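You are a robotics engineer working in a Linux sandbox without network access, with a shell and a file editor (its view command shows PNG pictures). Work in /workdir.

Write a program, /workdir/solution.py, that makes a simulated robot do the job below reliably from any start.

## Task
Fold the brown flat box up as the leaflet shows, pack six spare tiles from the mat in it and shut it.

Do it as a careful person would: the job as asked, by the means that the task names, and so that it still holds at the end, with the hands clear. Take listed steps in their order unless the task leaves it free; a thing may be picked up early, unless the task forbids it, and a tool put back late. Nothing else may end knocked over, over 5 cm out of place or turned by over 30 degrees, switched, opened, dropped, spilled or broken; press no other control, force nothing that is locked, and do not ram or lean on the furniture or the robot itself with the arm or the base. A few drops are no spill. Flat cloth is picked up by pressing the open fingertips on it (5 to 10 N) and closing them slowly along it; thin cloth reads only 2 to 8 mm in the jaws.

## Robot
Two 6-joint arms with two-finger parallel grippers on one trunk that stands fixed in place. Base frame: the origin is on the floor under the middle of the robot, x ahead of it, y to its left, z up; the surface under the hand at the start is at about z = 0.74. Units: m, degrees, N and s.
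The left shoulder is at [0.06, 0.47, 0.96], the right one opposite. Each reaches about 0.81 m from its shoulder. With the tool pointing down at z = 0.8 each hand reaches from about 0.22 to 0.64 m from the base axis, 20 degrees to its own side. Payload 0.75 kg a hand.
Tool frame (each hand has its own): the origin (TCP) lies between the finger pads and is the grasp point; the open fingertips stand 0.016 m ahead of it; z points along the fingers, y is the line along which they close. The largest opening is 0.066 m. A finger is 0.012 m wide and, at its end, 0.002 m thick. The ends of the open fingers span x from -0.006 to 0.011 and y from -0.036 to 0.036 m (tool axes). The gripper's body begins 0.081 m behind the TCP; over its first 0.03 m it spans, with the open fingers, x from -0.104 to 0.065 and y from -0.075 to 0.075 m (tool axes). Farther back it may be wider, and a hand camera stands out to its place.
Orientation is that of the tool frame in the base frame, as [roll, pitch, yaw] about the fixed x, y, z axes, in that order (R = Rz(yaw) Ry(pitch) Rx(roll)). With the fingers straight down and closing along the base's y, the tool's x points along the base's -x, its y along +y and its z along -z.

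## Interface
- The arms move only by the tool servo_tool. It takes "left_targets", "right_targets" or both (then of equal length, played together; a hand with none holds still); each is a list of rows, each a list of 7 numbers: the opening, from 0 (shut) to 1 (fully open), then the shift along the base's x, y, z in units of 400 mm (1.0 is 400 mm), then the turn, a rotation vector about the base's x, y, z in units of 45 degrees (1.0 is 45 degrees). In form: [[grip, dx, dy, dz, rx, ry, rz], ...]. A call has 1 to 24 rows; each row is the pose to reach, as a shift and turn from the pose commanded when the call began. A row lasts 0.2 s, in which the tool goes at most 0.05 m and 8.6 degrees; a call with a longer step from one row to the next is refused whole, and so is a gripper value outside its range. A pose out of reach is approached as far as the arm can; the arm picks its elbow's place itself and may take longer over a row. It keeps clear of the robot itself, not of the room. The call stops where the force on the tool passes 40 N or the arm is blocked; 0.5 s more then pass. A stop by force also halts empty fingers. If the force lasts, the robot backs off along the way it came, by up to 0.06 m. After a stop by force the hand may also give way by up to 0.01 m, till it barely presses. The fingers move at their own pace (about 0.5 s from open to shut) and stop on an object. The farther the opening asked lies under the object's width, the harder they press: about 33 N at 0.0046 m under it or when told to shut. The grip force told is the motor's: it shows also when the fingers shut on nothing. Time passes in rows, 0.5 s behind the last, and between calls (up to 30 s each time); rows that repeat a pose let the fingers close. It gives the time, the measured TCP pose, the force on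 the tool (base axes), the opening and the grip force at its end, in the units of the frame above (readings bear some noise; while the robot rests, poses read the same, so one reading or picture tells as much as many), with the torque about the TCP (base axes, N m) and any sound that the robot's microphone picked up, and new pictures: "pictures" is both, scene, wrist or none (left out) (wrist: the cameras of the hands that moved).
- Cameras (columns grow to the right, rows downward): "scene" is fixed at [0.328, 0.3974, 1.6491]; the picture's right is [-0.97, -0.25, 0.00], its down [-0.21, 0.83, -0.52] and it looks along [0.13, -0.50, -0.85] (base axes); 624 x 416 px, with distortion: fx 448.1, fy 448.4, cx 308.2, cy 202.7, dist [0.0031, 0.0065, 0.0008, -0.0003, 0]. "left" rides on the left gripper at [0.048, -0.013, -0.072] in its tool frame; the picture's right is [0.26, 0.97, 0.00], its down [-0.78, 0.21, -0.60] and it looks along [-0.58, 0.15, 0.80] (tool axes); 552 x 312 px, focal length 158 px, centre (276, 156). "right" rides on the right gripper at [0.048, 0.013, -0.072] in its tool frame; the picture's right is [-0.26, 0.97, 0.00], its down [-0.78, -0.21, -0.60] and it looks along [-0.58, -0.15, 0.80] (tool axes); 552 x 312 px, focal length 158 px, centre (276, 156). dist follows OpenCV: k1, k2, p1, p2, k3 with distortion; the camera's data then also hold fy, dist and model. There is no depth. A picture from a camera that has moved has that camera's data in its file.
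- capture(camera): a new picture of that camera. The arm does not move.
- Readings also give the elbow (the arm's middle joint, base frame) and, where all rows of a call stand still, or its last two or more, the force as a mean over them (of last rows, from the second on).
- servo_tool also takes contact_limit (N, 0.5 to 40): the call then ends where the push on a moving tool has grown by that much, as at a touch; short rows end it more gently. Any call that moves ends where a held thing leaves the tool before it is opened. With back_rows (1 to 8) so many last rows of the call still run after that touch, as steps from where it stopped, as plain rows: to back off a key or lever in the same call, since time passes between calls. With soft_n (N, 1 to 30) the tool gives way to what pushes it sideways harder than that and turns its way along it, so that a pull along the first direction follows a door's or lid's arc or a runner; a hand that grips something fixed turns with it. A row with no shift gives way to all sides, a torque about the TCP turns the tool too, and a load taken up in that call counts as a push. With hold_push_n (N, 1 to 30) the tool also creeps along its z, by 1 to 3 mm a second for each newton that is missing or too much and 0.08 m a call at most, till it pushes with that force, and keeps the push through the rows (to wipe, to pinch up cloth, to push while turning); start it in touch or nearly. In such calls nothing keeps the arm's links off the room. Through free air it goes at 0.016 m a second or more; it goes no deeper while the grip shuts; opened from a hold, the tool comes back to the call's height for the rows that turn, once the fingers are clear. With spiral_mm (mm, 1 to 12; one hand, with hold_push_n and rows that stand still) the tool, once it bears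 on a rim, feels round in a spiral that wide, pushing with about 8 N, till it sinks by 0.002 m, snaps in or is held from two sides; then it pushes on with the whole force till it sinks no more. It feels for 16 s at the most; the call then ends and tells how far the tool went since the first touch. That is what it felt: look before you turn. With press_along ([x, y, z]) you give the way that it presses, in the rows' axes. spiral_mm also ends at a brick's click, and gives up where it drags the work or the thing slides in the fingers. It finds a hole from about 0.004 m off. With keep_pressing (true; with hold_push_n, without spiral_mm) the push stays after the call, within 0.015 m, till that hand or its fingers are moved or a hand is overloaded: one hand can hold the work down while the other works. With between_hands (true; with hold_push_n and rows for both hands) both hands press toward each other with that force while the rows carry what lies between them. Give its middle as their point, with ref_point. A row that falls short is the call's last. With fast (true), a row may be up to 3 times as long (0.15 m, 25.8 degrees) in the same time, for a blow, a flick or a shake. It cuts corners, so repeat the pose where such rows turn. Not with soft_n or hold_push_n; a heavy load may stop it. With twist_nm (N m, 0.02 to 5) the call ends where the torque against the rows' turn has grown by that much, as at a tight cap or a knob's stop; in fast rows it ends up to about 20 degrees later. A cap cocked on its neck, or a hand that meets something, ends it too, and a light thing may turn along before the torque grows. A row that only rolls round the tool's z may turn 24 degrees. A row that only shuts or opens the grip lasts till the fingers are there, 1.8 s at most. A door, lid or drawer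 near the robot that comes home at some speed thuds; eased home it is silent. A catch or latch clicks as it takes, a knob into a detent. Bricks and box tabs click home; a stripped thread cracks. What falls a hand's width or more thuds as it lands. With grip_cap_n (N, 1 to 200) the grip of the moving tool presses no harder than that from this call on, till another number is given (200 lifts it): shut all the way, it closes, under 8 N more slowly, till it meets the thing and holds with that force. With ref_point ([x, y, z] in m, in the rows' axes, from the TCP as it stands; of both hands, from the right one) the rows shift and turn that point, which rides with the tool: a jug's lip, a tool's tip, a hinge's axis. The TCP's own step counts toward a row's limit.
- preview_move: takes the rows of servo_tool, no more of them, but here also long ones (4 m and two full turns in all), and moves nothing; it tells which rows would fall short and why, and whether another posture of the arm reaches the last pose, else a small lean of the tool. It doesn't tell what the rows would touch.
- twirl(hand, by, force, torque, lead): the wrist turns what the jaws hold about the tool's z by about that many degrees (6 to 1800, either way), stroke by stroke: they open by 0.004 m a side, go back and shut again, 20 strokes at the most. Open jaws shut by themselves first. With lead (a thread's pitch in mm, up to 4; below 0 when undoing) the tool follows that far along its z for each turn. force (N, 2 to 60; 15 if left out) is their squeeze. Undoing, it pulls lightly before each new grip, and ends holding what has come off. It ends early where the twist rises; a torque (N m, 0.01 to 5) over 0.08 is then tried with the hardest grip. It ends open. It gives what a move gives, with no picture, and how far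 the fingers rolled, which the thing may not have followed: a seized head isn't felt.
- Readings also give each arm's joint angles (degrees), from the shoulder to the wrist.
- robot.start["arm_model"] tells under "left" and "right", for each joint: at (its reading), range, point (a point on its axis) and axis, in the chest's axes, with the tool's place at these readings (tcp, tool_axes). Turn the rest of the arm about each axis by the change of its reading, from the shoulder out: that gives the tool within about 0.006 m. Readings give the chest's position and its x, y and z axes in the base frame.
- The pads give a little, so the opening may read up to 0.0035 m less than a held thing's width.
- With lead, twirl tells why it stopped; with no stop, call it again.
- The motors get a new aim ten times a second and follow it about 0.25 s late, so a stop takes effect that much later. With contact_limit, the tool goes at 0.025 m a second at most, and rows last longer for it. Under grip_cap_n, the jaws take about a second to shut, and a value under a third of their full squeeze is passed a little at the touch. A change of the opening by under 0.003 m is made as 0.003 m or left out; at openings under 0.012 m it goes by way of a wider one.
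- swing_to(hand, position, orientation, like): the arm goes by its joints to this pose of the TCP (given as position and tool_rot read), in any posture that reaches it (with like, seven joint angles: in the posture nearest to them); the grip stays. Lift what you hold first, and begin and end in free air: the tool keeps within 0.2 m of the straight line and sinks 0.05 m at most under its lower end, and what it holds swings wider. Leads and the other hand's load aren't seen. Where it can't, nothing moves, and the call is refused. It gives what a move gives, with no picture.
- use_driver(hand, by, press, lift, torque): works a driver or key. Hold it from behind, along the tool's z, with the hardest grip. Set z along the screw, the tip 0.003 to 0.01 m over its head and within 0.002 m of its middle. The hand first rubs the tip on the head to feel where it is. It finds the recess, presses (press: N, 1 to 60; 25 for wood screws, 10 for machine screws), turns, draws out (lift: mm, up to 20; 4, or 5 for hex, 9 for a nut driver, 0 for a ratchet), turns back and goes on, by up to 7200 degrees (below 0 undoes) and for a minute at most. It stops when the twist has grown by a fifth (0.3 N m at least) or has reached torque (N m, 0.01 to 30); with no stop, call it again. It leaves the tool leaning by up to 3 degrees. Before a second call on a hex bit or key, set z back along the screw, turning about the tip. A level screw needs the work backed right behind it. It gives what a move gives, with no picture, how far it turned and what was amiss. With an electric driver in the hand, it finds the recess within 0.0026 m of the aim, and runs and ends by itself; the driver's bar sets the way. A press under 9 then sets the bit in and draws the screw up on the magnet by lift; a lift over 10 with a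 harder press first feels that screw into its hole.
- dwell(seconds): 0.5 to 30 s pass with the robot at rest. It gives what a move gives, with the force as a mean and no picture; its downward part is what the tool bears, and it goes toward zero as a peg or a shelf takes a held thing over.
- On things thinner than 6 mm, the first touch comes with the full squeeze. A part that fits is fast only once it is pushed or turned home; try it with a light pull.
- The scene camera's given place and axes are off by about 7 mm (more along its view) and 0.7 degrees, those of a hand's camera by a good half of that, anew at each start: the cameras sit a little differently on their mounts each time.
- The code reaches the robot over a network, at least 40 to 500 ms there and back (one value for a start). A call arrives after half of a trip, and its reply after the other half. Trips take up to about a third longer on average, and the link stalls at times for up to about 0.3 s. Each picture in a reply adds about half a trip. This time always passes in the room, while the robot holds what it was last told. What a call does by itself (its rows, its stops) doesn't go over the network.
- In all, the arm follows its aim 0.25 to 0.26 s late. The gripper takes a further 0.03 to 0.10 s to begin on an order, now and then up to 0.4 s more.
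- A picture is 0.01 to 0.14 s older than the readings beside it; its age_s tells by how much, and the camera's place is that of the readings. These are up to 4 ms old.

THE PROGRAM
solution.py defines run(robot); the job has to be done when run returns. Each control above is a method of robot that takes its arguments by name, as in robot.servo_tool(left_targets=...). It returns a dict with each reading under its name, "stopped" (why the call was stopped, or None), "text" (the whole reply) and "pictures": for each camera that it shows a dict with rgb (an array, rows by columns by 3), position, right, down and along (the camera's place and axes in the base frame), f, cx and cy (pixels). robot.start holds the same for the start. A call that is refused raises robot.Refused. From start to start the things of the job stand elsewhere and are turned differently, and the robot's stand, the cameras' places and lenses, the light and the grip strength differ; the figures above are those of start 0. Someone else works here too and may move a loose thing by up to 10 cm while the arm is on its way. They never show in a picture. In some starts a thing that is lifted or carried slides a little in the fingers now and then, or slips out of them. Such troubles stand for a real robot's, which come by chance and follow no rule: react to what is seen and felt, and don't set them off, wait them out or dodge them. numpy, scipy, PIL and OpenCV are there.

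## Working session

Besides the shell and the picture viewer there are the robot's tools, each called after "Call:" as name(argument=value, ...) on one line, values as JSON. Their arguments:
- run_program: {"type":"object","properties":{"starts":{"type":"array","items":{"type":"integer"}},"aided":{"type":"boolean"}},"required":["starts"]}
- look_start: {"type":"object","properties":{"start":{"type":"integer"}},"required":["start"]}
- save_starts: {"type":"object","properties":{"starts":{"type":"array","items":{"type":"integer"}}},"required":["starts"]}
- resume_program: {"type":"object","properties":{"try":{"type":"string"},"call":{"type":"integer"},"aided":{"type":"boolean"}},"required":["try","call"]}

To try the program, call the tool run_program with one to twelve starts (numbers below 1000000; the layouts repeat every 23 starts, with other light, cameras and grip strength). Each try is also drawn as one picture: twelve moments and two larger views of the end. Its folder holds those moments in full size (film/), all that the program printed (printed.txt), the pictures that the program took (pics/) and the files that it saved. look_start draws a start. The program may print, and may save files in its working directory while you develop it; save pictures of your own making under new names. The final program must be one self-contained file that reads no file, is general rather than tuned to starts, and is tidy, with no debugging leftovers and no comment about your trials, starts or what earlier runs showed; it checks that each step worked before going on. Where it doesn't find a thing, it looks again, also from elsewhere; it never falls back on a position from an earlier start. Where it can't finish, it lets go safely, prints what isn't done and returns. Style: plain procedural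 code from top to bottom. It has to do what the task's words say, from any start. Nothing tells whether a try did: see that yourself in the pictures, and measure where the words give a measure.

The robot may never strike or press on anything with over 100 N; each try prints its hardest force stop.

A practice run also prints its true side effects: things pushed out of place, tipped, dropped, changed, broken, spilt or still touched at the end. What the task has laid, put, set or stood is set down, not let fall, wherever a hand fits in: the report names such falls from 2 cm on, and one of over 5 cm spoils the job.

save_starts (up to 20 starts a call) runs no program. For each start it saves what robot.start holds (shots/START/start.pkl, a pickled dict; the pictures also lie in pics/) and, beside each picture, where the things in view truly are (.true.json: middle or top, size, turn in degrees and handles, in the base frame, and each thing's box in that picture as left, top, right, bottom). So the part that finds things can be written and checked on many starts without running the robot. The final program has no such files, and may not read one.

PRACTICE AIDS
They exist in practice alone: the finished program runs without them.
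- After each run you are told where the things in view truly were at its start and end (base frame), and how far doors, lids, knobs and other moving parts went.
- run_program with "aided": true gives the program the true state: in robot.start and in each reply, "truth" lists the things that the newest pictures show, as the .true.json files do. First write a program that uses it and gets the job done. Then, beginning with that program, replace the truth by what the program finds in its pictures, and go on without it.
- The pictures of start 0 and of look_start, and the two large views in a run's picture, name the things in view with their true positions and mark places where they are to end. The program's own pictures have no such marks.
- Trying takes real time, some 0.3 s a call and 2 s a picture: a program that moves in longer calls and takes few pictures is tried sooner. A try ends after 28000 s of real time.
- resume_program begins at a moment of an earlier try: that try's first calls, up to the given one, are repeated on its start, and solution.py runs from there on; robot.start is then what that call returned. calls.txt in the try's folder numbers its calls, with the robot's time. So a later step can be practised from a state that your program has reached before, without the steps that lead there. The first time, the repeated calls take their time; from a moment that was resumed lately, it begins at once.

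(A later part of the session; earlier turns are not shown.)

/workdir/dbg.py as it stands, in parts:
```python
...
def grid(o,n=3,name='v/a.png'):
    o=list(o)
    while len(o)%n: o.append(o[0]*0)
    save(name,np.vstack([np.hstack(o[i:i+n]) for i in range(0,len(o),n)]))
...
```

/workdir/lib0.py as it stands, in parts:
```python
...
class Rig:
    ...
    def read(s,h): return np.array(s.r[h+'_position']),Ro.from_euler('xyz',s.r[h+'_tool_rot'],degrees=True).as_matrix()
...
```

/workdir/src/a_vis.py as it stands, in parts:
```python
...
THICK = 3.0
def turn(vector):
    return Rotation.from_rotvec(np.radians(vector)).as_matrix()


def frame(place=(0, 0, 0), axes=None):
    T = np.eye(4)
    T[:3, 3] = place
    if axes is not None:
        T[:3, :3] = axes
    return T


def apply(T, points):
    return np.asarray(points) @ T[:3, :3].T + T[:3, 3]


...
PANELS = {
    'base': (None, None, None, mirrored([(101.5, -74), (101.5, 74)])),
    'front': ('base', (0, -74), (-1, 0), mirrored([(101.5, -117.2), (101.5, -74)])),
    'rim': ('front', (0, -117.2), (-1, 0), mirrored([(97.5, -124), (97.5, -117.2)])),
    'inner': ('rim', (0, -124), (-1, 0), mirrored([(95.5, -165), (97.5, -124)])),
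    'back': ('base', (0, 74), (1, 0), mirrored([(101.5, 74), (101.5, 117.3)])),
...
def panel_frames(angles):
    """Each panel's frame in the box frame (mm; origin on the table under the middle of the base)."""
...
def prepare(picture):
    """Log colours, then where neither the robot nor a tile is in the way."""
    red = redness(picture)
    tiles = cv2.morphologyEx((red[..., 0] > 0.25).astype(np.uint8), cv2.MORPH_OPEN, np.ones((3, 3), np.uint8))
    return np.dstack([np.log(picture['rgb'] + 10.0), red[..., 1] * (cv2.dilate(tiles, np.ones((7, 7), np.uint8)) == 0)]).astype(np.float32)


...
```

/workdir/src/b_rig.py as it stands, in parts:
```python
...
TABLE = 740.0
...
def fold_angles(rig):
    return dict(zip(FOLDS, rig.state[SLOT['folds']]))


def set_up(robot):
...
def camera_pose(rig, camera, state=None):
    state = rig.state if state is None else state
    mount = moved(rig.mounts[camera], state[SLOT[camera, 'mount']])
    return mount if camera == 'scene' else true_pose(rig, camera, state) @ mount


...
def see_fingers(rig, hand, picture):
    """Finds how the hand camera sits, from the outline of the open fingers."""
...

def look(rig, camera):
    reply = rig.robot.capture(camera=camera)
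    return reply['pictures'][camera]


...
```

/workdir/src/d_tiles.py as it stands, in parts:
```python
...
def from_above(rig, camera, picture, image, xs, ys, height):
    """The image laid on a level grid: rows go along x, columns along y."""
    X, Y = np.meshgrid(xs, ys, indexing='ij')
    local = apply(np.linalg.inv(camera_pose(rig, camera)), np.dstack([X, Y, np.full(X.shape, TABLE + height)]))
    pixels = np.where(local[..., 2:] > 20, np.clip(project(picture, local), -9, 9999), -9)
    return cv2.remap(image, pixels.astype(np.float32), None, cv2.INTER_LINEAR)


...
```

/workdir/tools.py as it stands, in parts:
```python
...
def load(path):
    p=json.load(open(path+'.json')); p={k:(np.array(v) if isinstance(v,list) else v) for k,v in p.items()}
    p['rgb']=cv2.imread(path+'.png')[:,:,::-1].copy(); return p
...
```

```bash
cd /workdir; cat src/d_tiles.py src/e_lid.py src/dev.py
```

```text
# ---------------------------------------------------------------- tiles
TILE = (45.0, 18.0)
MAT_TOP = 8.0
# Places in the box: x, y, and whether the fingers close along the box's x there.
SLOTS = [(54, 40, 1), (-54, 40, 1), (0, 42, 0), (58, -18, 0), (0, -18, 0), (-58, -18, 0)]
LOOKOUTS = [('left', 370, 260), ('left', 500, 190), ('left', 400, 40), ('right', 400, -120), ('right', 520, -260), ('right', 310, -280), ('left', 290, 180)]


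def from_above(rig, camera, picture, image, xs, ys, height):
    """The image laid on a level grid: rows go along x, columns along y."""
    X, Y = np.meshgrid(xs, ys, indexing='ij')
    local = apply(np.linalg.inv(camera_pose(rig, camera)), np.dstack([X, Y, np.full(X.shape, TABLE + height)]))
    pixels = np.where(local[..., 2:] > 20, np.clip(project(picture, local), -9, 9999), -9)
    return cv2.remap(image, pixels.astype(np.float32), None, cv2.INTER_LINEAR)


def square_kernel(yaw, step):
    axis = np.arange(-int(40 / step), int(40 / step) + 1) * step
    X, Y = np.meshgrid(axis, axis, indexing='ij')
    c, s = np.cos(np.radians(yaw)), np.sin(np.radians(yaw))
    out = np.maximum(np.abs(c * X + s * Y), np.abs(c * Y - s * X)) - TILE[0] / 2
    inside, ring = np.clip(-out / 2, 0, 1) * (0.3 + np.exp(out / 5)), np.clip(out / 2, 0, 1) * np.clip((6 - out) / 2, 0, 1)
    return (inside / inside.sum() - 0.6 * ring / ring.sum()).astype(np.float32)


def find_tiles(rig, camera, picture, middle, reach, step=1.5):
    """The tiles in a square of the table, as (x, y, yaw, height of what they lie on)."""
    image, found = redness(picture), []
    xs, ys = (c + np.arange(-reach - 40, reach + 40, step) for c in middle[:2])
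    yaws = np.arange(0, 90, 5.0)
    for level in (MAT_TOP, THICK / 2):
        top, foot = (from_above(rig, camera, picture, image, xs, ys, level + z) for z in (TILE[1], 0))
        red = [np.where(v[..., 1] > 0.5, np.clip((v[..., 0] - 0.08) / 0.2, 0, 1), 0.4) for v in (top, foot)]
        solid = np.minimum(*red).astype(np.float32)
        green = cv2.blur((foot[..., 0] * foot[..., 1] < -0.13).astype(np.float32), (int(80 / step),) * 2)
        scores = np.array([cv2.filter2D(solid, -1, square_kernel(yaw, step)) for yaw in yaws])
        best = cv2.GaussianBlur(scores.max(0), (0, 0), 0.7)
        while best.max() > 0.5:
            i, j = np.unravel_index(best.argmax(), best.shape)
            best[np.hypot(*np.meshgrid(xs - xs[i], ys - ys[j], indexing='ij')) < 41] = 0
            yaw = np.degrees(np.angle(np.exp(20 * scores[:, i, j] + 4j * np.radians(yaws)).sum())) / 4
            if (green[i, j] > 0.12) == (level == MAT_TOP) and all(np.hypot(xs[i] - t[0], ys[j] - t[1]) > 30 for t in found):
                found.append(np.array([xs[i], ys[j], yaw, level]))
    return found


def tile_frame(tile, quarter=0):
    return frame([tile[0], tile[1], TABLE + tile[3]], turn([0, 0, tile[2] + 90 * quarter]))


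def slot_place(rig, slot):
    return np.array([*apply(box_pose(rig), [*slot[:2], 0])[:2], rig.state[SLOT['box'][5]], THICK])


def nearest_tile(rig, hand, spot, reach, packed=()):
    """Looks with the hand's camera for the loose tile nearest to a spot."""
    tiles = find_tiles(rig, hand, look(rig, hand), spot, reach, 1 if reach < 150 else 2)
    tiles = [t for t in tiles if t[0] < LEAFLET_X and all(np.hypot(*(t - slot_place(rig, slot))[:2]) > 22 for slot in packed)]
    return min(tiles, key=lambda t: np.hypot(*(t[:2] - spot[:2])), default=None)


def park(rig, hand):
    travel(rig, hand, frame([370, 260, 1000] if hand == 'left' else [300, -400, 950], DOWN), FULL_GAP)


def search_tile(rig, near, packed):
    for hand, x, y in LOOKOUTS:
        if (hand, x, y) != LOOKOUTS[0]:
            park(rig, HANDS[hand == 'left'])
        travel(rig, hand, frame([x, y, 1000], DOWN), FULL_GAP)
        tile = nearest_tile(rig, hand, near, 440, packed)
        if tile is not None:
            return tile
    raise Unfinished('only %d tiles are in the box, and no other is in sight' % len(packed))


def ferry_spot(rig):
    """A bare spot of the table in front of the box that both hands reach."""
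    travel(rig, 'left', frame([370, 20, 1000], DOWN), FULL_GAP)
    picture, xs, ys = look(rig, 'left'), np.arange(240, 480, 4.0), np.arange(-200, 100, 4.0)
    top = from_above(rig, 'left', picture, redness(picture), xs, ys, 0)
    room = 4 * cv2.distanceTransform((np.abs(top[..., 0] * top[..., 1]) < 0.15).astype(np.uint8), cv2.DIST_L2, 5)
    X, Y = np.meshgrid(xs, ys, indexing='ij')
    ahead = -74 - apply(np.linalg.inv(box_pose(rig)), np.dstack([X, Y, X]))[..., 1]
    best = np.argmax(np.minimum(np.minimum(room, ahead - 15), 55) - 0.1 * np.hypot(X - 360, Y + 40))
    return np.array([X.flat[best], Y.flat[best], rig.state[SLOT['box'][5]], 0])


def carry_tile(rig, hand, tile, goal, quarters, packed):
    """Takes a tile and sets it down at goal(), turned by one of these quarter turns. False if the tile was not found or was lost."""
    arm = rig.arms[hand]
    hold = lambda spot, quarter, pitch, z: moved(tile_frame(spot, quarter) @ tool_pose([0, 0, 6], turn([0, pitch, 0]) @ [0, 0, -1], [0, 1, 0]), [0, 0, z])
    path = lambda a, b, pitch: [hold(tile, a, pitch, 60), hold(goal(), b, pitch, 60)]
    for _ in range(4):
        for pitch in (0, 14, -14, 28, -28):
            a, b = easiest(rig, hand, [(a, b) for a in range(4) for b in quarters], lambda ab: path(*ab, pitch))
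            if strain(arm, path(a, b, pitch)) < 0.6:
                break
        travel(rig, hand, hold(tile, a, pitch, 60), FULL_GAP)
        seen = nearest_tile(rig, hand, tile, 130, packed)
        if seen is None:
            return False
        seen[2] = tile[2] + (seen[2] - tile[2] + 45) % 90 - 45
        tile, off = seen, np.hypot(*(seen - tile)[:2])
        if off < 25:
            break
    place(rig, hand, hold(tile, a, pitch, 25))
    go(rig, hand, hold(tile, a, pitch, 0), pace=(8, 4))
    go(rig, hand, aimed_pose(rig, hand), 0, rest=4, grip_cap_n=25)
    note(rig, hand, 'gripped')
    height = 58 if hand == 'right' else 40
    holds = lambda: abs(arm.gap - TILE[0]) < 5
    rig.carrying = True
    arrived = (holds() and glide(rig, {hand: [(hold(tile, a, pitch, height - tile[3]), 0), (hold(goal(), b, pitch, height - goal()[3]), 0)]}, pace=(15, 6))
               and holds() and place(rig, hand, hold(goal(), b, pitch, 24)) and holds())
    rig.carrying = False
    if holds():
        below = aimed_pose(rig, hand)[2, 3] - hold(goal(), b, pitch, -2)[2, 3]
        go(rig, hand, hold(goal(), b, pitch, -2) if arrived else moved(aimed_pose(rig, hand), [0, 0, -below]), pace=(7, 4), rest=1)
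        note(rig, hand, 'lowered')
    go(rig, hand, aimed_pose(rig, hand), TILE[0] + 7, rest=3)
    go(rig, hand, moved(aimed_pose(rig, hand), [0, 0, 70]), pace=(10, 4))
    return arrived


def pack_tiles(rig):
    """The left hand brings each tile from the mat to where the right hand reaches it; the right hand lays it in the box."""
    park(rig, 'right')
    packed, ferry = [], ferry_spot(rig)
    print('ferry', ferry)
    for _ in range(16):
        slot = next(slot for slot in SLOTS if slot not in packed)
        tile = search_tile(rig, ferry, packed)
        if np.hypot(*(tile[:2] - rig.arms['right'].points[1][:2])) > 570:
            if true_pose(rig, 'right')[1, 3] > -300:
                park(rig, 'right')
            if not carry_tile(rig, 'left', tile, lambda: ferry, (1, 3), packed):
                continue
            tile = ferry
        park(rig, 'left')
        if carry_tile(rig, 'right', tile, lambda: slot_place(rig, slot), (slot[2], slot[2] + 2), packed):
            inspect(rig, 'right')
            laid = nearest_tile(rig, 'right', slot_place(rig, slot), 40, packed)
            tilenote(rig, laid, slot)
            if laid is not None and np.hypot(*(laid - slot_place(rig, slot))[:2]) < 10:
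                packed.append(slot)
        if len(packed) == len(SLOTS):
            return
    raise Unfinished('only %d tiles are in the box' % len(packed))


# ---------------------------------------------------------------- the lid
def polar(radius, angle, centre=(0, 0)):
    return centre[0] + radius * np.cos(np.radians(angle)), centre[1] + radius * np.sin(np.radians(angle))


def at_back(xz, axis, flip=1):
    """The right hand behind the box, its fingertips at x, z from the back wall's hinge; in the box's frame."""
    return frame([0, 74, THICK / 2], turn([0, 0, 90])) @ across(*xz, axis, flip)


def at_tuck(back):
    return at_back(polar(21, 65 + back, polar(181.3, back)), 65 + 0.85 * back)


def lid_frame(rise):
    """Origin on the lid's hinge, y toward the back, z out of the lid, which stands so many degrees open."""
    return frame([0, 74, 43.3 + THICK / 2], turn([-rise, 0, 0]))


def paddle(x, yz, axis, flip):
    """The open right hand behind the box, its left fingertip at x and at y, z from the back wall's hinge."""
    return tool_pose([x, 74 + yz[0], THICK / 2 + yz[1]], [0, *polar(-1, axis)], [flip, 0, 0], TIP - [0, flip * FULL_GAP / 2, 0])


def astride(rise, x, flip):
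    """The open right hand with one fingertip on the lid and the other, at x, beside the right wing."""
    closing, back = turn([0, 18, 0]) @ [1, 0, 0], turn([0, 18, 0]) @ [0, *polar(1, 62 + rise)]
    return lid_frame(rise) @ tool_pose([x, -100, -17], -back, flip * closing, TIP + [0, flip * FULL_GAP / 2, 0])


def at_wing(rise, angle):
    """The left hand's shut fingertips on the left wing as it stands at this angle."""
    out, deep = polar(22, angle - 6)
    back = np.array([-0.47, -0.7, 0.53])
    return tool_pose(apply(lid_frame(rise), [-96.9 - out, -98, -deep]), -back, np.cross(back, [0, 0, 1]))


def at_flap(y, z, gap):
    """The left hand in front of the box, its upper fingertip at y, z."""
    return frame(axes=turn([0, 0, -90])) @ across(-y, z, 61, -1, gap), gap


def on_lid(rise, inset, lift=0):
    """The left hand with its upper fingertip on the lid, this far from the flap, and the lower one before the flap."""
    return at_flap(*apply(lid_frame(rise), [0, inset - 138, THICK / 2 + lift])[1:], 31)


SIDE_GRIP = tool_pose([-101.5, -25, 26], turn([40, 0, 0]) @ [0, 0, -1], [1, 0, 0])


def raise_back(rig):
    """While the left hand holds a side, the right lifts the lid by its flap till the back wall has its crease."""
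    B = lambda: box_pose(rig)
    travel(rig, 'right', moved(B() @ at_tuck(0), [0, 0, 60]), FULL_GAP)
    inspect(rig, 'right', tuck=3)
    travel(rig, 'left', moved(B() @ SIDE_GRIP, [0, 0, 55]), 50)
    inspect(rig, 'left')
    place(rig, 'left', B() @ SIDE_GRIP)
    glide(rig, {'left': [(B() @ SIDE_GRIP, gap) for gap in (35, 20, 0)]}, rest=2, grip_cap_n=30)
    go(rig, 'left', true_pose(rig, 'left'), push={'left': ([0, 0, -9], TIP)}, rest=1)
    note(rig, 'left', 'held')
    inspect(rig, 'right')
    place(rig, 'right', B() @ at_tuck(0) @ frame([0, 0, -25]), 30)
    place(rig, 'right', B() @ at_tuck(0))
    glide(rig, {'right': [(B() @ at_tuck(0), gap) for gap in (20, 10, 0)]}, rest=2, grip_cap_n=12)
    note(rig, 'right', 'pinch')
    glide(rig, {'right': [(B() @ at_tuck(back), 0) for back in range(10, 80, 11)]}, pace=(10, 4))
    look2(rig, ['left', 'right']); note(rig, 'right', 'lifted')
    glide(rig, {'right': [(B() @ at_tuck(back), gap) for back, gap in ((63, 0), (50, 0), (37, 0), (37, 20), (37, 40))]}, pace=(10, 4), rest=2)
    go(rig, 'right', B() @ at_tuck(37) @ frame([0, 0, -40]))
    believe(rig, 'back', 37, 5)
    inspect(rig, 'right', 3, 1, lid=4, tuck=4)
    note(rig, 'right', 'rest')


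def insist(rig, goals, extra, within=2.5):
    """Against a light load: commands the hands beyond their goals till the fingertips are there."""
    for _ in range(6):
        glide(rig, {hand: [(moved(T, extra[hand]), None)] for hand, T in goals.items()}, pace=(4, 4))
        misses = {hand: apply(T, TIP) - fingertip(rig, hand) for hand, T in goals.items()}
        print('   miss', {k: v@box_pose(rig)[:3,:3] for k,v in misses.items()})
        if max(np.linalg.norm(miss) for miss in misses.values()) < within:
            return True
        for hand, miss in misses.items():
            extra[hand] = np.clip(extra[hand] + miss, -22, 22)
    return False


def lean_lid(rig, flip):
    """The right hand gets under the lid and pushes it over till the wings hang just above the sides."""
    B, back = box_pose(rig), angle_of(rig, 'back')
    spots = [(polar(r, a), axis) for r, a, axis in ((250, back, 75), (218, back - 10, 55), (172, back - 6, 55), (165, 55, 55), (158, 70, 55), (155, 88, 55))]
    spots += [(polar(105, 177 - rise, (0, 43.3)), 62) for rise in (75, 62)]
    travel(rig, 'right', B @ paddle(70, *spots[0], flip), FULL_GAP)
    glide(rig, {'right': [(B @ paddle(70, *spot, flip), FULL_GAP) for spot in spots[1:]] + [(B @ astride(49, 134, flip), FULL_GAP)]}, pace=(9, 4))
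    go(rig, 'left', true_pose(rig, 'left'), 30, rest=3)
    go(rig, 'left', aimed_pose(rig, 'left') @ frame([0, 0, -60]))
    believe(rig, 'back', 90.5, 0.5)
    believe(rig, 'lid', 38, 3)
    inspect(rig, 'left', 5, 2)
    look2(rig, ['left', 'right']); note(rig, 'right', 'leaned')


def tuck_wings(rig, flip):
    """Both hands press the wings in and lead them down between the sides."""
    B = box_pose(rig)
    travel(rig, 'left', B @ at_wing(51, 15), 0)
    glide(rig, {'left': [(B @ at_wing(51, angle), 0) for angle in (45, 70, 98)], 'right': [(B @ astride(49, x, flip), FULL_GAP) for x in (118, 106, 96)]}, pace=(5, 4))
    extra = {hand: np.zeros(3) for hand in HANDS}
    insist(rig, {'left': B @ at_wing(51, 98), 'right': B @ astride(49, 96, flip)}, extra)
    look2(rig, ['left', 'right']); note(rig, 'left', 'wings in')
    glide(rig, {'left': [(moved(B @ at_wing(rise + 2, 98), part * extra['left']), 0) for rise, part in ((42, 0.8), (33, 0.5))],
                'right': [(moved(B @ astride(rise, 96, flip), extra['right']), FULL_GAP) for rise in (42, 33)]}, pace=(4, 4))
    look2(rig, ['left', 'right']); note(rig, 'left', 'e33')
    glide(rig, {'left': [(moved(B @ at_wing(35, 30), B[:3, :3] @ [-15, -10, 0]), 0)], 'right': [(B @ astride(27, 104, flip), FULL_GAP)]}, pace=(6, 4))
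    go(rig, 'right', B @ astride(19, 106, flip), pace=(4, 4))
    for name, (angle, spread) in dict(lid=(69, 3), wingL=(87, 0.01), wingR=(87, 0.01)).items():
        believe(rig, name, angle, spread)
    look2(rig, ['left', 'right']); note(rig, 'left', 'e19')


def tuck_flap(rig, flip):
    """The left hand takes over the lid, the right backs the box up; the left pushes the flap in and presses the lid home."""
    pose = lambda key: (box_pose(rig) @ key[0], key[1])
    travel(rig, 'left', *pose(on_lid(20, -25, 40)))
    inspect(rig, 'left', 5, 2, tuck=4)
    B = box_pose(rig)
    place(rig, 'left', *pose(on_lid(20, 6, 16)))
    glide(rig, {'left': [pose(on_lid(20, inset)) for inset in (8, 14)]}, pace=(4, 4))
    look2(rig, ['left', 'right']); note(rig, 'left', 'left on')
    behind = lambda y, z: B @ paddle(-33, (y, z), 62, flip)
    glide(rig, {'right': [(T, FULL_GAP) for T in (B @ astride(19, 112, flip), moved(B @ astride(19, 112, flip), [0, 0, 25]), behind(40, 90), behind(28, 30))]})
    place(rig, 'right', behind(14, 30))
    go(rig, 'right', behind(4, 30), pace=(4, 4))
    look2(rig, ['left', 'right']); note(rig, 'right', 'backstop')
    extra = {'left': np.zeros(3)}
    for rise, inset in ((20, 23), (15, 25), (10.5, 25)):
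        insist(rig, {'left': pose(on_lid(rise, inset))[0]}, extra, 2)
        look2(rig, ['left', 'right']); note(rig, 'left', 'e%d' % rise)
    glide(rig, {'left': [pose(at_flap(*key)) for key in ((-51, 69, 31), (-51, 62, 46))]}, pace=(4, 4))
    look2(rig, ['left', 'right']); note(rig, 'left', 'shifted')
    go(rig, 'left', *pose(at_flap(-51, 46, 46)), pace=(4, 4), push={'left': ([0, 0, -6], TIP)}, rest=2)
    look2(rig, ['left', 'right']); note(rig, 'left', 'pressed')
    go(rig, 'left', *pose(at_flap(-53, 62, 46)), pace=(3, 4))
    go(rig, 'left', *pose(at_flap(-75, 120, 46)))
    look2(rig, ['left', 'right']); note(rig, 'left', 'released')
    glide(rig, {'right': [(behind(30, 32), FULL_GAP), (behind(50, 100), FULL_GAP)]})
    look2(rig, ['left', 'right']); note(rig, 'left', 'clear')


# ---- dev
import pickle
np.set_printoptions(precision=1,suppress=True,linewidth=170)
LOG=[]; RESUME=None
SHORT={'right side':'sideR','left side':'sideL','right front ear':'fearR','left front ear':'fearL','right back ear':'bearR','left back ear':'bearL','front wall':'front','wall top':'rim','inner wall':'inner','back wall':'back','lid':'lid','lid flap':'tuck','right lid wing':'wingR','left lid wing':'wingL'}
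def truth(rig):
    T={t['name'].replace('brown flat box','').strip():t for t in rig.reply.get('truth',[])}
    return T.get(''),{SHORT.get(k,k):t['now'] for k,t in T.items() if 'now' in t}
def cheat(rig,s=2):
    b,a=truth(rig)
    believe(rig,'box',[b['centre'][0]*1000,b['centre'][1]*1000,740,0,0,b['yaw']],[s,s,.2,.03,.03,s/3])
def tipof(rig,h,s=0):
    return apply(np.linalg.inv(box_pose(rig))@true_pose(rig,h),TIP+[0,s*rig.arms[h].gap/2,0])
def show(rig,h,tag=''):
    b,a=truth(rig); r=rig.reply
    print(rig.robot.n,tag,'F',rig.arms[h].force@box_pose(rig)[:3,:3],'gap %.1f/%.0f'%(rig.arms[h].gap,r[h+'_grasp_force']),'tips',tipof(rig,h,1),tipof(rig,h,-1),
          ' '.join('%s=%.0f'%(k,v) for k,v in a.items() if abs(v)>.6),
          ('box',(np.array(b['centre'])*1000-rig.state[:3]).round().tolist(),round((b['yaw']-rig.state[5]+180)%360-180),b['tilt']) if b else '')
class Spy:
    def __init__(s,robot): s.r=robot; s.start=robot.start; s.n=0; s.Refused=robot.Refused; s.rig=None
    def __getattr__(s,name):
        def f(**k):
            r=getattr(s.r,name)(**k); s.n+=1
            ex=[l for l in r['text'].split('\n') if not l.startswith(('left_','right_','chest','t:','left joints','right joints','stops so'))]
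            if ex and name!='capture': print('  call',s.n,' | '.join(ex)[:260])
            g=s.rig
            LOG.append(dict(n=s.n,name=name,k=k,r=r,state=g.state.copy(),cov=g.cov.astype(np.float32) if r.get('pictures') else None,arms={h:dict(command=a.command,aim=a.aim,lag=a.lag,trail=a.trail.copy(),grip=a.grip) for h,a in g.arms.items()}))
            return r
        return f
def observe(rig,cam,least=.35):
    p=look(rig,cam); rig.reply={**rig.reply,'truth':LOG[-1]['r'].get('truth',[])}; f=see_box(rig,cam,p,least); LOG[-1]['after']=rig.state.copy(); LOG[-1]['fit']=f and (f['used'],f['quality'])
    LOG[-1]['truth']=truth(rig)
    if FIX:
        b,a=truth(rig)
        for k,v in a.items():
            if k in SLOT and abs(v-rig.state[SLOT[k]])>7 and rig.cov[SLOT[k],SLOT[k]]>.05: print('   FIX',rig.robot.n,k,round(v),round(rig.state[SLOT[k]])); believe(rig,k,v,3)
        if b and (np.linalg.norm(np.array(b['centre'][:2])*1000-rig.state[:2])>12 or abs((b['yaw']-rig.state[5]+180)%360-180)>5): print('   FIX box',rig.robot.n); cheat(rig); return True
    return f
FIX=True
def run(robot):
    spy=Spy(robot)
    if RESUME:
        import glob
        rig=pickle.load(open(glob.glob('/workdir/runs/%s*/mark%d.pkl'%RESUME)[0],'rb')); rig.robot=spy; spy.n=RESUME[1]; rig.__dict__.setdefault('carrying',False); rig.__dict__.setdefault('clicks',0)
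    else: rig=set_up(spy)
    spy.rig=rig
    try: experiment(rig)
    except Unfinished as e: print('UNFINISHED',e)
    finally: mark(rig,'end'); pickle.dump((robot.start,LOG,rig.state,rig.cov),open('log.pkl','wb'))
def lean(azim,tilt,roll=0): return turn([0,0,azim])@turn([0,-tilt,0])@DOWN@turn([0,0,roll])
def pose(point,z,y,at=TIP):
    z=unit(z); y=unit(np.asarray(y,float)-z*(z@y)); R=np.c_[np.cross(y,z),y,z]
    return frame(np.asarray(point,float)-R@at,R)
def hinge(rig,name):
    """frame: origin on the hinge's middle, x out along the flap when flat, z up, in the world"""
    parent,at,axis,_=PANELS[name]; out=np.array([-axis[1],axis[0],0.])
    return box_pose(rig)@panel_frames(fold_angles(rig))[parent]@frame([*at,0],np.c_[out,np.cross([0,0,1],out),[0,0,1]])
def hp(x,z,axis,flip,gap=0,y=0):
    """hand in hinge frame; axis = angle of the hand's back from the flat flap's direction; tip at gap/2 toward the inside"""
    a=np.radians(axis); return pose([x,y,z],[-np.cos(a),0,-np.sin(a)],flip*np.array([-np.sin(a),0,np.cos(a)]),TIP+[0,flip*gap/2,0])
def mark(rig,tag=''):
    r=rig.robot; rig.robot=None; pickle.dump(rig,open('mark%d.pkl'%r.n,'wb')); rig.robot=r; tag is None or print('MARK',r.n,tag)
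def note(rig,h,tag=''):
    b,a=truth(rig); r=rig.reply; e=fold_angles(rig)
    print(rig.robot.n,'t%.0f'%r['t'],tag,'F',(rig.arms[h].force@box_pose(rig)[:3,:3]).round().astype(int),'gap %.1f/%.0f'%(rig.arms[h].gap,r[h+'_grasp_force']),'tip',tipof(rig,h).round().astype(int),
          ' '.join('%s=%.0f(%.0f)'%(k,v,e[k]) for k,v in a.items() if k in e and (abs(v)>1.5 or abs(e[k])>3) and (abs(v-SEEN.get(k,(0,0))[0])>2 or abs(e[k]-SEEN.get(k,(0,0))[1])>2)),
          'box%s%+d t%s'%((np.array(b['centre'][:2])*1000-rig.state[:2]).round().astype(int),round((b['yaw']-rig.state[5]+180)%360-180),b['tilt']) if b else '')
    mark(rig,None); SEEN.update({k:(v,e[k]) for k,v in a.items() if k in e})
SEEN={}
def begin(rig):
    cheat(rig)
    for k in HANDS: see_fingers(rig,k,rig.robot.start['pictures'][k])
    park(rig,'left')
def tilenote(rig,laid,slot):
    B=np.linalg.inv(box_pose(rig)); T=[apply(B,np.array(t['centre'])*1000).round().astype(int).tolist() for t in LOG[-1]['r'].get('truth',[]) if 'tile' in t['name']]
    print(rig.robot.n,'slot',slot,'seen',None if laid is None else apply(B,[*laid[:2],0])[:2].round(),'true',[t for t in T if abs(t[0])<110 and abs(t[1])<80]); mark(rig,None)
def look2(rig,cams=('scene',)):
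    T={}
    for cam in cams:
        look(rig,cam); T.update({t['name']:t for t in LOG[-1]['r'].get('truth',[])})
    rig.reply={**rig.reply,'truth':list(T.values())}
```

```bash
cd /workdir; cat exp.py; echo ------; cat exp_main.py; echo -----; cat off.py bench.py b1.py b2.py fits.py dbg.py mk.sh
```

```text
RESUME=('070',557)
def experiment(rig):
    move_box(rig,(390,-215,214))
    pack_tiles(rig); park(rig,'left'); move_box(rig,(352,-168,222)); mark(rig,'packed')
    raise_back(rig); lean_lid(rig,-1); tuck_wings(rig,-1); tuck_flap(rig,-1)
    take_reply(rig,rig.robot.dwell(seconds=20)); look2(rig,('left','right')); note(rig,'left','later')
------
def experiment(rig):
    begin(rig)
    crease_flap(rig,'sideR',43.5); mark(rig,'sideR')
    move_box(rig,(410,-210,207)); mark(rig,'slid')
    crease_flap(rig,'sideL',43.5); mark(rig,'sideL')
    for n in ('fearR','fearL','bearL','bearR'): crease_ear(rig,n); mark(rig,n)
-----
import pickle,glob,sys
from solution import *
def load(run,n):
    return pickle.load(open(glob.glob('/workdir/runs/%s*/mark%d.pkl'%(run,n))[0],'rb'))
# offline replay of logged box fits: python3 bench.py [build]
import sys,glob,pickle,copy,time
from dbg import *
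from fits import openrun
def build(runs):
    S=[]
    for r in runs:
        try: rig,L=openrun(r)
        except Exception as e: print(r,e); continue
        rig.clicks=0; rig.carrying=False
        for e in L:
            if 'after' in e and e.get('truth') and 'left_position' in e['prev']:
                cam,p=next(iter(e['r']['pictures'].items()))
                take_reply(rig,e['prev']); g=copy.copy(rig); g.robot=None; g=copy.deepcopy(g); g.reply=None
                g.state=e['state'].copy(); g.cov=e['cov'].astype(float)
                S.append(dict(run=r,n=e['n'],cam=cam,p=p,rig=g,truth=e['truth']))
    return S
def errors(s,rig):
    b,a=s['truth']; out={}
    if b: out['xy']=np.linalg.norm(np.array(b['centre'][:2])*1000-rig.state[:2]); out['yaw']=(b['yaw']-rig.state[5]+180)%360-180
    for k,v in a.items():
        if k in SLOT: out[k]=v-rig.state[SLOT[k]]
    return out
if __name__=='__main__':
    S=build([int(a) for a in sys.argv[2:]]); pickle.dump(S,open(sys.argv[1],'wb')); print(len(S))
from bench import *
S=pickle.load(open(sys.argv[1],'rb')); rows=[]
t=time.time()
for s in S:
    rig=copy.deepcopy(s['rig']); e0=errors(s,rig); loose=[k for k in FOLDS if rig.cov[SLOT[k],SLOT[k]]>.05]
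    f=see_box(rig,s['cam'],s['p'],0); e=errors(s,rig)
    bad={k:round(v) for k,v in e.items() if abs(v)>dict(xy=11,yaw=3).get(k,6) and (k in loose or k in('xy','yaw'))}
    q=f['quality'] if f else 0
    rows.append((q,bool(bad)))
    if bad or q<.5: print(s['run'],s['n'],s['cam'],'q %.2f'%q,f and f['used'],'prior',{k:round(e0[k]) for k in bad},'->',bad)
print(time.time()-t,len(S)); R=np.array(rows); print(np.percentile(R[R[:,1]==0,0],[1,5,25,50,75])*100)
# python3 b2.py set run:n ...  draws fit (red) on pictures
from bench import *
S=pickle.load(open(sys.argv[1],'rb')); o=[]
for key in sys.argv[2:]:
    r,n=map(int,key.split(':')); s=[s for s in S if s['run']==r and s['n']==n][0]
    rig=copy.deepcopy(s['rig']); f=see_box(rig,s['cam'],s['p'],0)
    im=draw(s['p'],np.linalg.inv(camera_pose(rig,s['cam']))@box_pose(rig),fold_angles(rig),1)
    im=cv2.resize(im,(552,312)); cv2.putText(im,key,(3,18),0,.6,(0,0,255),2); o.append(im)
grid(o,3)
import sys,glob,pickle,types
from dbg import *
def openrun(r):
    run=sorted(glob.glob('runs/%03d_*'%int(r)))[-1] if r!='l' else sorted(glob.glob('runs/*'))[-1]
    if '/' in str(r): run=r
    st,L,s,c=pickle.load(open(run+'/log.pkl','rb'))
    if 'arm_model' not in st or 'pictures' not in st or len(st['pictures'])<3:
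        rig=pickle.load(open(sorted(glob.glob(run+'/mark*.pkl'))[0],'rb'))
    else: rig=set_up(types.SimpleNamespace(start=st))
    r=st
    for e in L:
        if 'left_position' in e['r']: r=e['r']
        e['prev']=r
    return rig,L
def restore(rig,e,after=False):
    take_reply(rig,e['prev']); rig.state=e['after' if after and 'after' in e else 'state'].copy()
    if e['cov'] is not None: rig.cov=e['cov'].astype(float)
if __name__=='__main__':
    rig,L=openrun(sys.argv[1]); want=[int(a) for a in sys.argv[2:]]; o=[]
    caps=[e for e in L if e['r'].get('pictures')]
    if not want: print([(e['n'],list(e['r']['pictures'])[0][0],e.get('fit') and '%d/%.2f'%e['fit']) for e in caps])
    for e in caps:
        if e['n'] in want:
            restore(rig,e,True)
            for cam,p in e['r']['pictures'].items():
                sc=1.5 if len(want)<=4 else 1
                im=draw(p,np.linalg.inv(camera_pose(rig,cam))@box_pose(rig),fold_angles(rig),sc)
                im=cv2.resize(im,(int(552*sc),int(312*sc)),interpolation=cv2.INTER_AREA); cv2.putText(im,'%d %s'%(e['n'],e.get('fit') and '%d/%.2f'%e['fit']),(3,18),0,.6,(0,0,255),2); o.append(im)
    if o: grid(o,2 if len(want)<=4 else 3)
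from solution import *
from tools import load,save
def draw(p,view,angles={},sc=1,col=(0,0,255),im=None):
    if im is None: im=cv2.resize(p['rgb'],None,fx=sc,fy=sc,interpolation=cv2.INTER_CUBIC)
    F=panel_frames(angles); eye=np.linalg.inv(view)[:3,3]
    for n,T in F.items():
        c=np.array(PANELS[n][3],float); z=1.5*np.sign(apply(np.linalg.inv(T),eye)[2])
        for a,b in zip(c,np.roll(c,-1,0)):
            P=np.linspace(a,b,max(2,int(np.linalg.norm(b-a)/4))); P=apply(T,np.c_[P,np.full(len(P),z)]); L=apply(view,P)
            for u in project(p,L[(L[:,2]>15)&~hidden(P,eye,F)]):
                if np.abs(u).max()<3000: cv2.circle(im,tuple(np.int32(np.rint((u+.5)*sc-.5))),0 if sc==1 else 1,col,-1)
    return im
def grid(o,n=3,name='v/a.png'):
    o=list(o)
    while len(o)%n: o.append(o[0]*0)
    save(name,np.vstack([np.hstack(o[i:i+n]) for i in range(0,len(o),n)]))
def boxT(c,yaw): return frame([c[0]*1000,c[1]*1000,740],turn([0,0,yaw]))
cd /workdir; cat src/[a-z]_*.py src/dev.py ${1:-exp.py} > solution.py; python3 -c "import solution"
```

```bash
cd /workdir; cat tools.py; cat t11.py; python3 - <<'E'
from dbg import *
import pickle
o=[]
for s in (0,4,7,8,11,19):
    st=pickle.load(open(f'shots/{s}/start.pkl','rb'))
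    o.append(cv2.resize(st['pictures']['scene']['rgb'],(552,368)))
grid(o,3)
E
```

```text
import json,pickle,cv2,numpy as np
def load(path):
    p=json.load(open(path+'.json')); p={k:(np.array(v) if isinstance(v,list) else v) for k,v in p.items()}
    p['rgb']=cv2.imread(path+'.png')[:,:,::-1].copy(); return p
def proj(p,P):
    d=np.asarray(P)-p['position']; z=d@p['along']; x=d@p['right']/z; y=d@p['down']/z
    if 'dist' in p:
        k1,k2,p1,p2,k3=p['dist']; r=x*x+y*y; s=1+k1*r+k2*r*r+k3*r**3
        x,y=x*s+2*p1*x*y+p2*(r+2*x*x),y*s+p1*(r+2*y*y)+2*p2*x*y
    return np.stack([p['cx']+p['f']*x,p['cy']+p.get('fy',p['f'])*y],-1)
def top(p,c,yaw,xr=(-.17,.17),yr=(-.2,.32),res=.0005,z=.743):
    X,Y=np.meshgrid(np.arange(*xr,res),np.arange(yr[1],yr[0],-res)); y=np.radians(yaw)
    P=np.stack([c[0]+X*np.cos(y)-Y*np.sin(y),c[1]+X*np.sin(y)+Y*np.cos(y),X*0+z],-1)
    u=proj(p,P).astype(np.float32)-.5
    return cv2.remap(p['rgb'],u[...,0],u[...,1],cv2.INTER_CUBIC)
def save(n,im): cv2.imwrite(n,im[:,:,::-1])
from dbg import *
import json,sys
o=[]
for s in range(23):
    p=load('shots/%d/pics/000_scene'%s); th=json.load(open('shots/%d/pics/000_scene.true.json'%s))['things']
    Y,X=np.meshgrid(np.arange(350,-700,-4.),np.arange(900,120,-4.)); P=np.dstack([X,Y,X*0+740])
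    im=cv2.remap(p['rgb'],project(p,apply(np.linalg.inv(camera_frame(p)),P)).astype(np.float32),None,cv2.INTER_AREA)
    f=lambda x,y:(int((350-y)/4),int((900-x)/4))
    for spot,col,skip in (((385,-205,212),(0,0,255),()),((365,-160,250),(255,0,255),('sideL','sideR','fearL','fearR','bearL','bearR'))):
        B=flat_pose(spot)
        for n in PANELS:
            if n not in skip: cv2.polylines(im,[np.array([f(*q[:2]) for q in apply(B,np.c_[np.array(PANELS[n][3]),np.zeros(len(PANELS[n][3]))])])],True,col,1)
    cv2.circle(im,f(*apply(flat_pose((385,-205,212)),[0,370,0])[:2]),8,(255,255,0),1)
    cv2.putText(im,str(s),(3,18),0,.6,(255,0,0),2); o.append(im)
grid(o,6)
```

View /workdir/v/a.png

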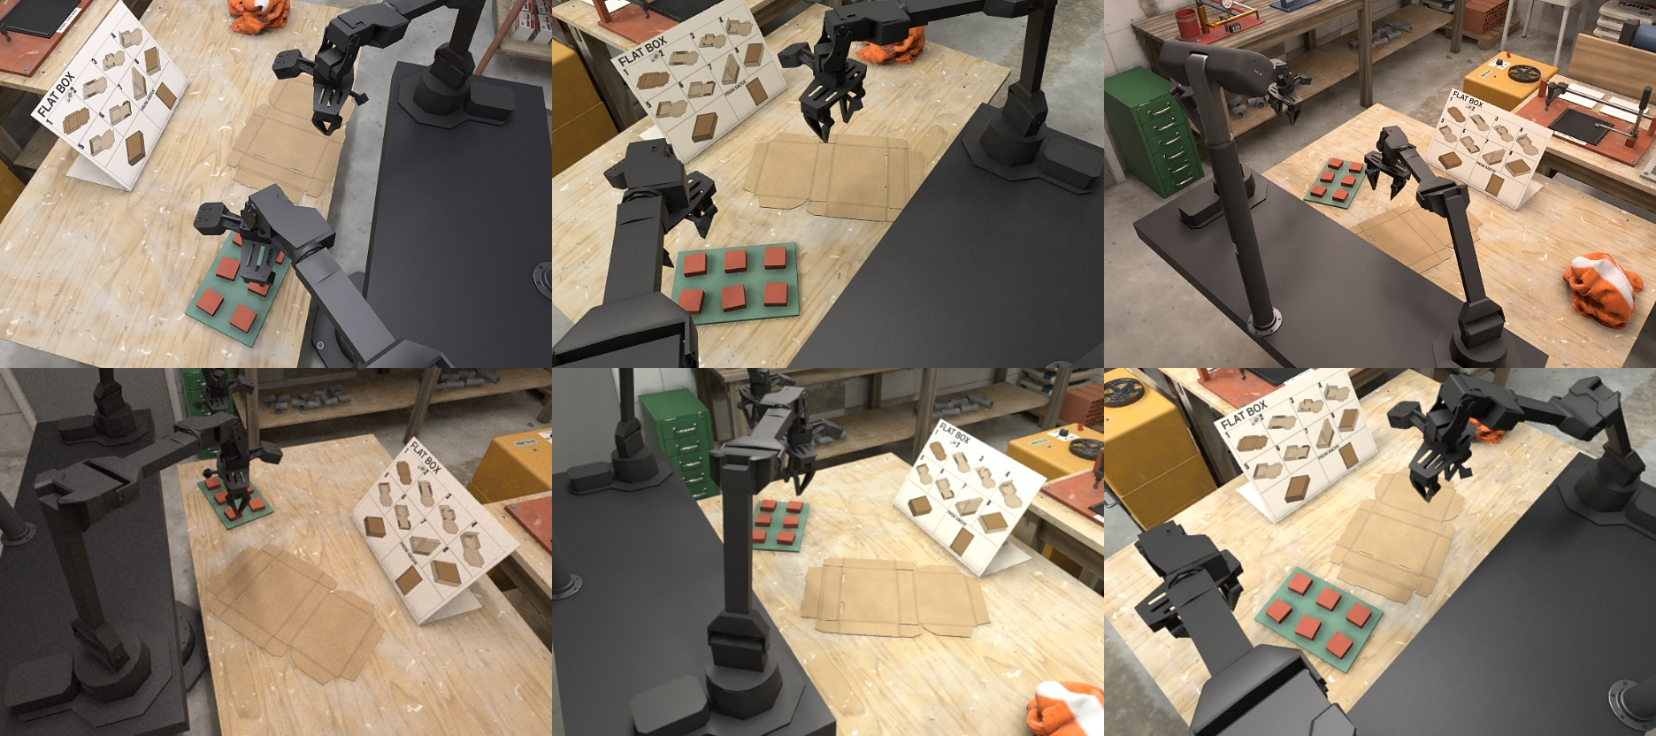

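```bash
cd /workdir; python3 - <<'E'
import re
s=open('src/b_rig.py').read()
d=open('src/d_tiles.py').read()
a=d.index('def from_above'); b=d.index('def square_kernel')
fa=d[a:b]; d=d[:a]+d[b:]
new=fa+'''def detail(values, valid, fine, coarse):
    blur = lambda sigma: cv2.GaussianBlur(values * valid, (0, 0), sigma) / (cv2.GaussianBlur(valid, (0, 0), sigma) + 1e-6)
    return (blur(fine) - blur(coarse)) * valid


def likely_spots(rig, camera, picture, middle, reach, yaws, step=2.5, count=5):
    """Where the box may be, as (x, y, yaw): its shape and lines are matched to the picture laid on the table."""
    half = int(340 / step)
    xs, ys = (c + step * np.arange(-int(reach / step) - half, int(reach / step) + half + 1) for c in middle)
    top = from_above(rig, camera, picture, prepare(picture), xs, ys, THICK)
    valid = (top[..., 3] > 0.99).astype(np.float32)
    warm = np.clip(detail(top[..., 0] - top[..., 2], valid, 1, 7) / 0.05, -1, 1)
    dark = np.clip(-detail(top[..., :3].mean(2), valid, 0.8, 2.5) / 0.025, -1, 1)
    eye, scores = camera_pose(rig, camera)[:3, 3] - [*middle, TABLE + THICK], []
    for yaw in yaws:
        shape, lines = np.zeros((2, 2 * half + 1, 2 * half + 1), np.float32)
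        for name, T in panel_frames(fold_angles(rig)).items():
            corners = apply(frame(axes=turn([0, 0, yaw])) @ T, np.pad(PANELS[name][3], ((0, 0), (0, 1))))
            shadow = eye[:2] + (corners - eye)[:, :2] * eye[2] / (eye[2] - corners[:, 2:])
            outline = np.rint(shadow[:, ::-1] / step + half).astype(np.int32)
            cv2.fillPoly(shape, [outline], 1)
            cv2.polylines(lines, [outline], True, 1)
        everywhere = np.ones_like(shape)
        scores.append(cv2.matchTemplate(warm, detail(shape, everywhere, 1, 7), cv2.TM_CCORR)
                      + 3 * cv2.matchTemplate(dark, detail(lines, everywhere, 1.2, 3.5), cv2.TM_CCORR))
    scores, spots = np.array(scores), []
    for _ in range(count):
        k, i, j = np.unravel_index(scores.argmax(), scores.shape)
        spots.append((xs[i + half], ys[j + half], yaws[k], scores.max()))
        scores[np.abs((yaws - yaws[k] + 180) % 360 - 180) < 8, max(0, i - 6):i + 7, max(0, j - 6):j + 7] = -np.inf
    return spots


'''
s=s.replace('def look(rig, camera):',new+'def look(rig, camera):')
open('src/b_rig.py','w').write(s); open('src/d_tiles.py','w').write(d)
E
sh mk.sh; cat > t12.py <<'E'
from dbg import *
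import pickle,json,types,time,sys
for s in range(23):
    st=pickle.load(open(f'shots/{s}/start.pkl','rb')); rig=set_up(types.SimpleNamespace(start=st))
    th=[t for t in json.load(open(f'shots/{s}/pics/000_scene.true.json'))['things'] if t['name']=='brown flat box']
    if not th: th=[t for t in json.load(open(f'shots/{s}/pics/000_right.true.json'))['things'] if t['name']=='brown flat box']
    c=np.array(th[0]['centre'][:2])*1000; yaw=th[0]['yaw']; out=''
    for cam in ('scene','right'):
        if cam!='scene': see_fingers(rig,cam,st['pictures'][cam])
        t=time.time(); sp=likely_spots(rig,cam,st['pictures'][cam],(400,-150),280,np.arange(0,360,3.))
        out+=' | '+' '.join('%s%.0f'%('*' if np.hypot(*(p[:2]-c))<45 and abs((p[2]-yaw+180)%360-180)<10 else '',p[3]) for p in sp)+' e(%.0f,%.0f,%.0f)'%(*(sp[0][:2]-c),(sp[0][2]-yaw+180)%360-180)
    print(s,out,'%.1f'%(time.time()-t))
E
python3 t12.py
```

```text
0  | *1508 872 *857 *829 791 e(12,16,0) | *1798 1016 999 *976 *972 e(6,14,3) 1.6
1  | *2350 1385 *890 *885 826 e(-4,-16,0) | *2216 1185 *832 829 794 e(1,-16,-3) 1.7
2  | *2538 1618 *1226 *1205 1191 e(2,15,0) | *1499 1079 853 803 *780 e(19,-5,3) 1.6
3  | *2099 1211 911 866 860 e(2,-14,1) | *878 760 732 720 699 e(-8,18,1) 1.7
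4  | *2490 1425 *1180 *1169 *1078 e(-4,-8,1) | *1818 1179 *1049 1025 *908 e(-7,-11,1) 1.6
5  | *2100 1249 1015 *1003 *995 e(2,3,-3) | *1176 649 622 591 584 e(-5,13,3) 1.7
6  | *2761 1499 *1230 *1174 1163 e(-9,-2,0) | *1903 1337 *1208 1061 1033 e(14,-14,3) 1.6
7  | *1621 1216 *883 864 855 e(24,6,0) | *1100 926 916 916 786 e(29,-6,3) 1.5
8  | *2190 1088 *852 850 *822 e(4,8,1) | *1408 715 *694 669 650 e(-8,0,-2) 1.5
9  | *2294 1218 891 *872 *869 e(2,2,2) | *1655 980 *780 755 748 e(-1,4,-4) 1.5
10  | *2423 1334 *1175 1097 *1034 e(-22,-6,1) | *1600 1207 919 *903 868 e(5,-26,1) 1.6
11  | *2802 1607 *1100 *1073 *1046 e(10,-2,0) | *1868 1091 1046 963 *904 e(12,-2,3) 1.6
12  | *2550 1374 941 *903 900 e(-4,-10,1) | *1693 975 811 768 727 e(-11,-7,-2) 1.5
13  | *2008 1339 1062 1033 *907 e(12,-13,-1) | *1336 743 626 *621 611 e(-6,4,2) 1.5
14  | *2380 *1213 1199 *1189 1016 e(2,-18,1) | *1037 882 780 760 732 e(-4,18,4) 1.5
15  | *1400 848 798 *794 *754 e(1,11,-1) | *1497 969 *828 818 *802 e(-4,-9,-1) 1.6
16  | *999 902 821 *810 800 e(4,36,-1) | *1075 816 729 *714 666 e(-9,9,-1) 1.6
17  | *2813 1668 *1359 1257 *1240 e(12,10,-1) | *2037 1266 940 *834 832 e(-0,12,-4) 1.6
18  | *2808 1649 *1407 *1218 *1145 e(6,2,0) | *1832 1095 1059 1013 948 e(16,9,0) 1.5
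19  | *2623 1287 1191 1151 1109 e(10,14,-1) | *1327 954 874 872 846 e(-25,10,-4) 1.5
20  | *1074 *1058 913 841 837 e(10,0,1) | *1414 852 *830 829 795 e(16,-12,4) 1.5
21  | *2569 1217 *1009 *930 928 e(4,-2,-1) | *2176 1374 *933 920 915 e(2,-8,2) 1.5
22  | *2200 1290 1117 *1090 *961 e(0,-6,1) | *1670 995 *800 749 739 e(-2,6,1) 1.6
```

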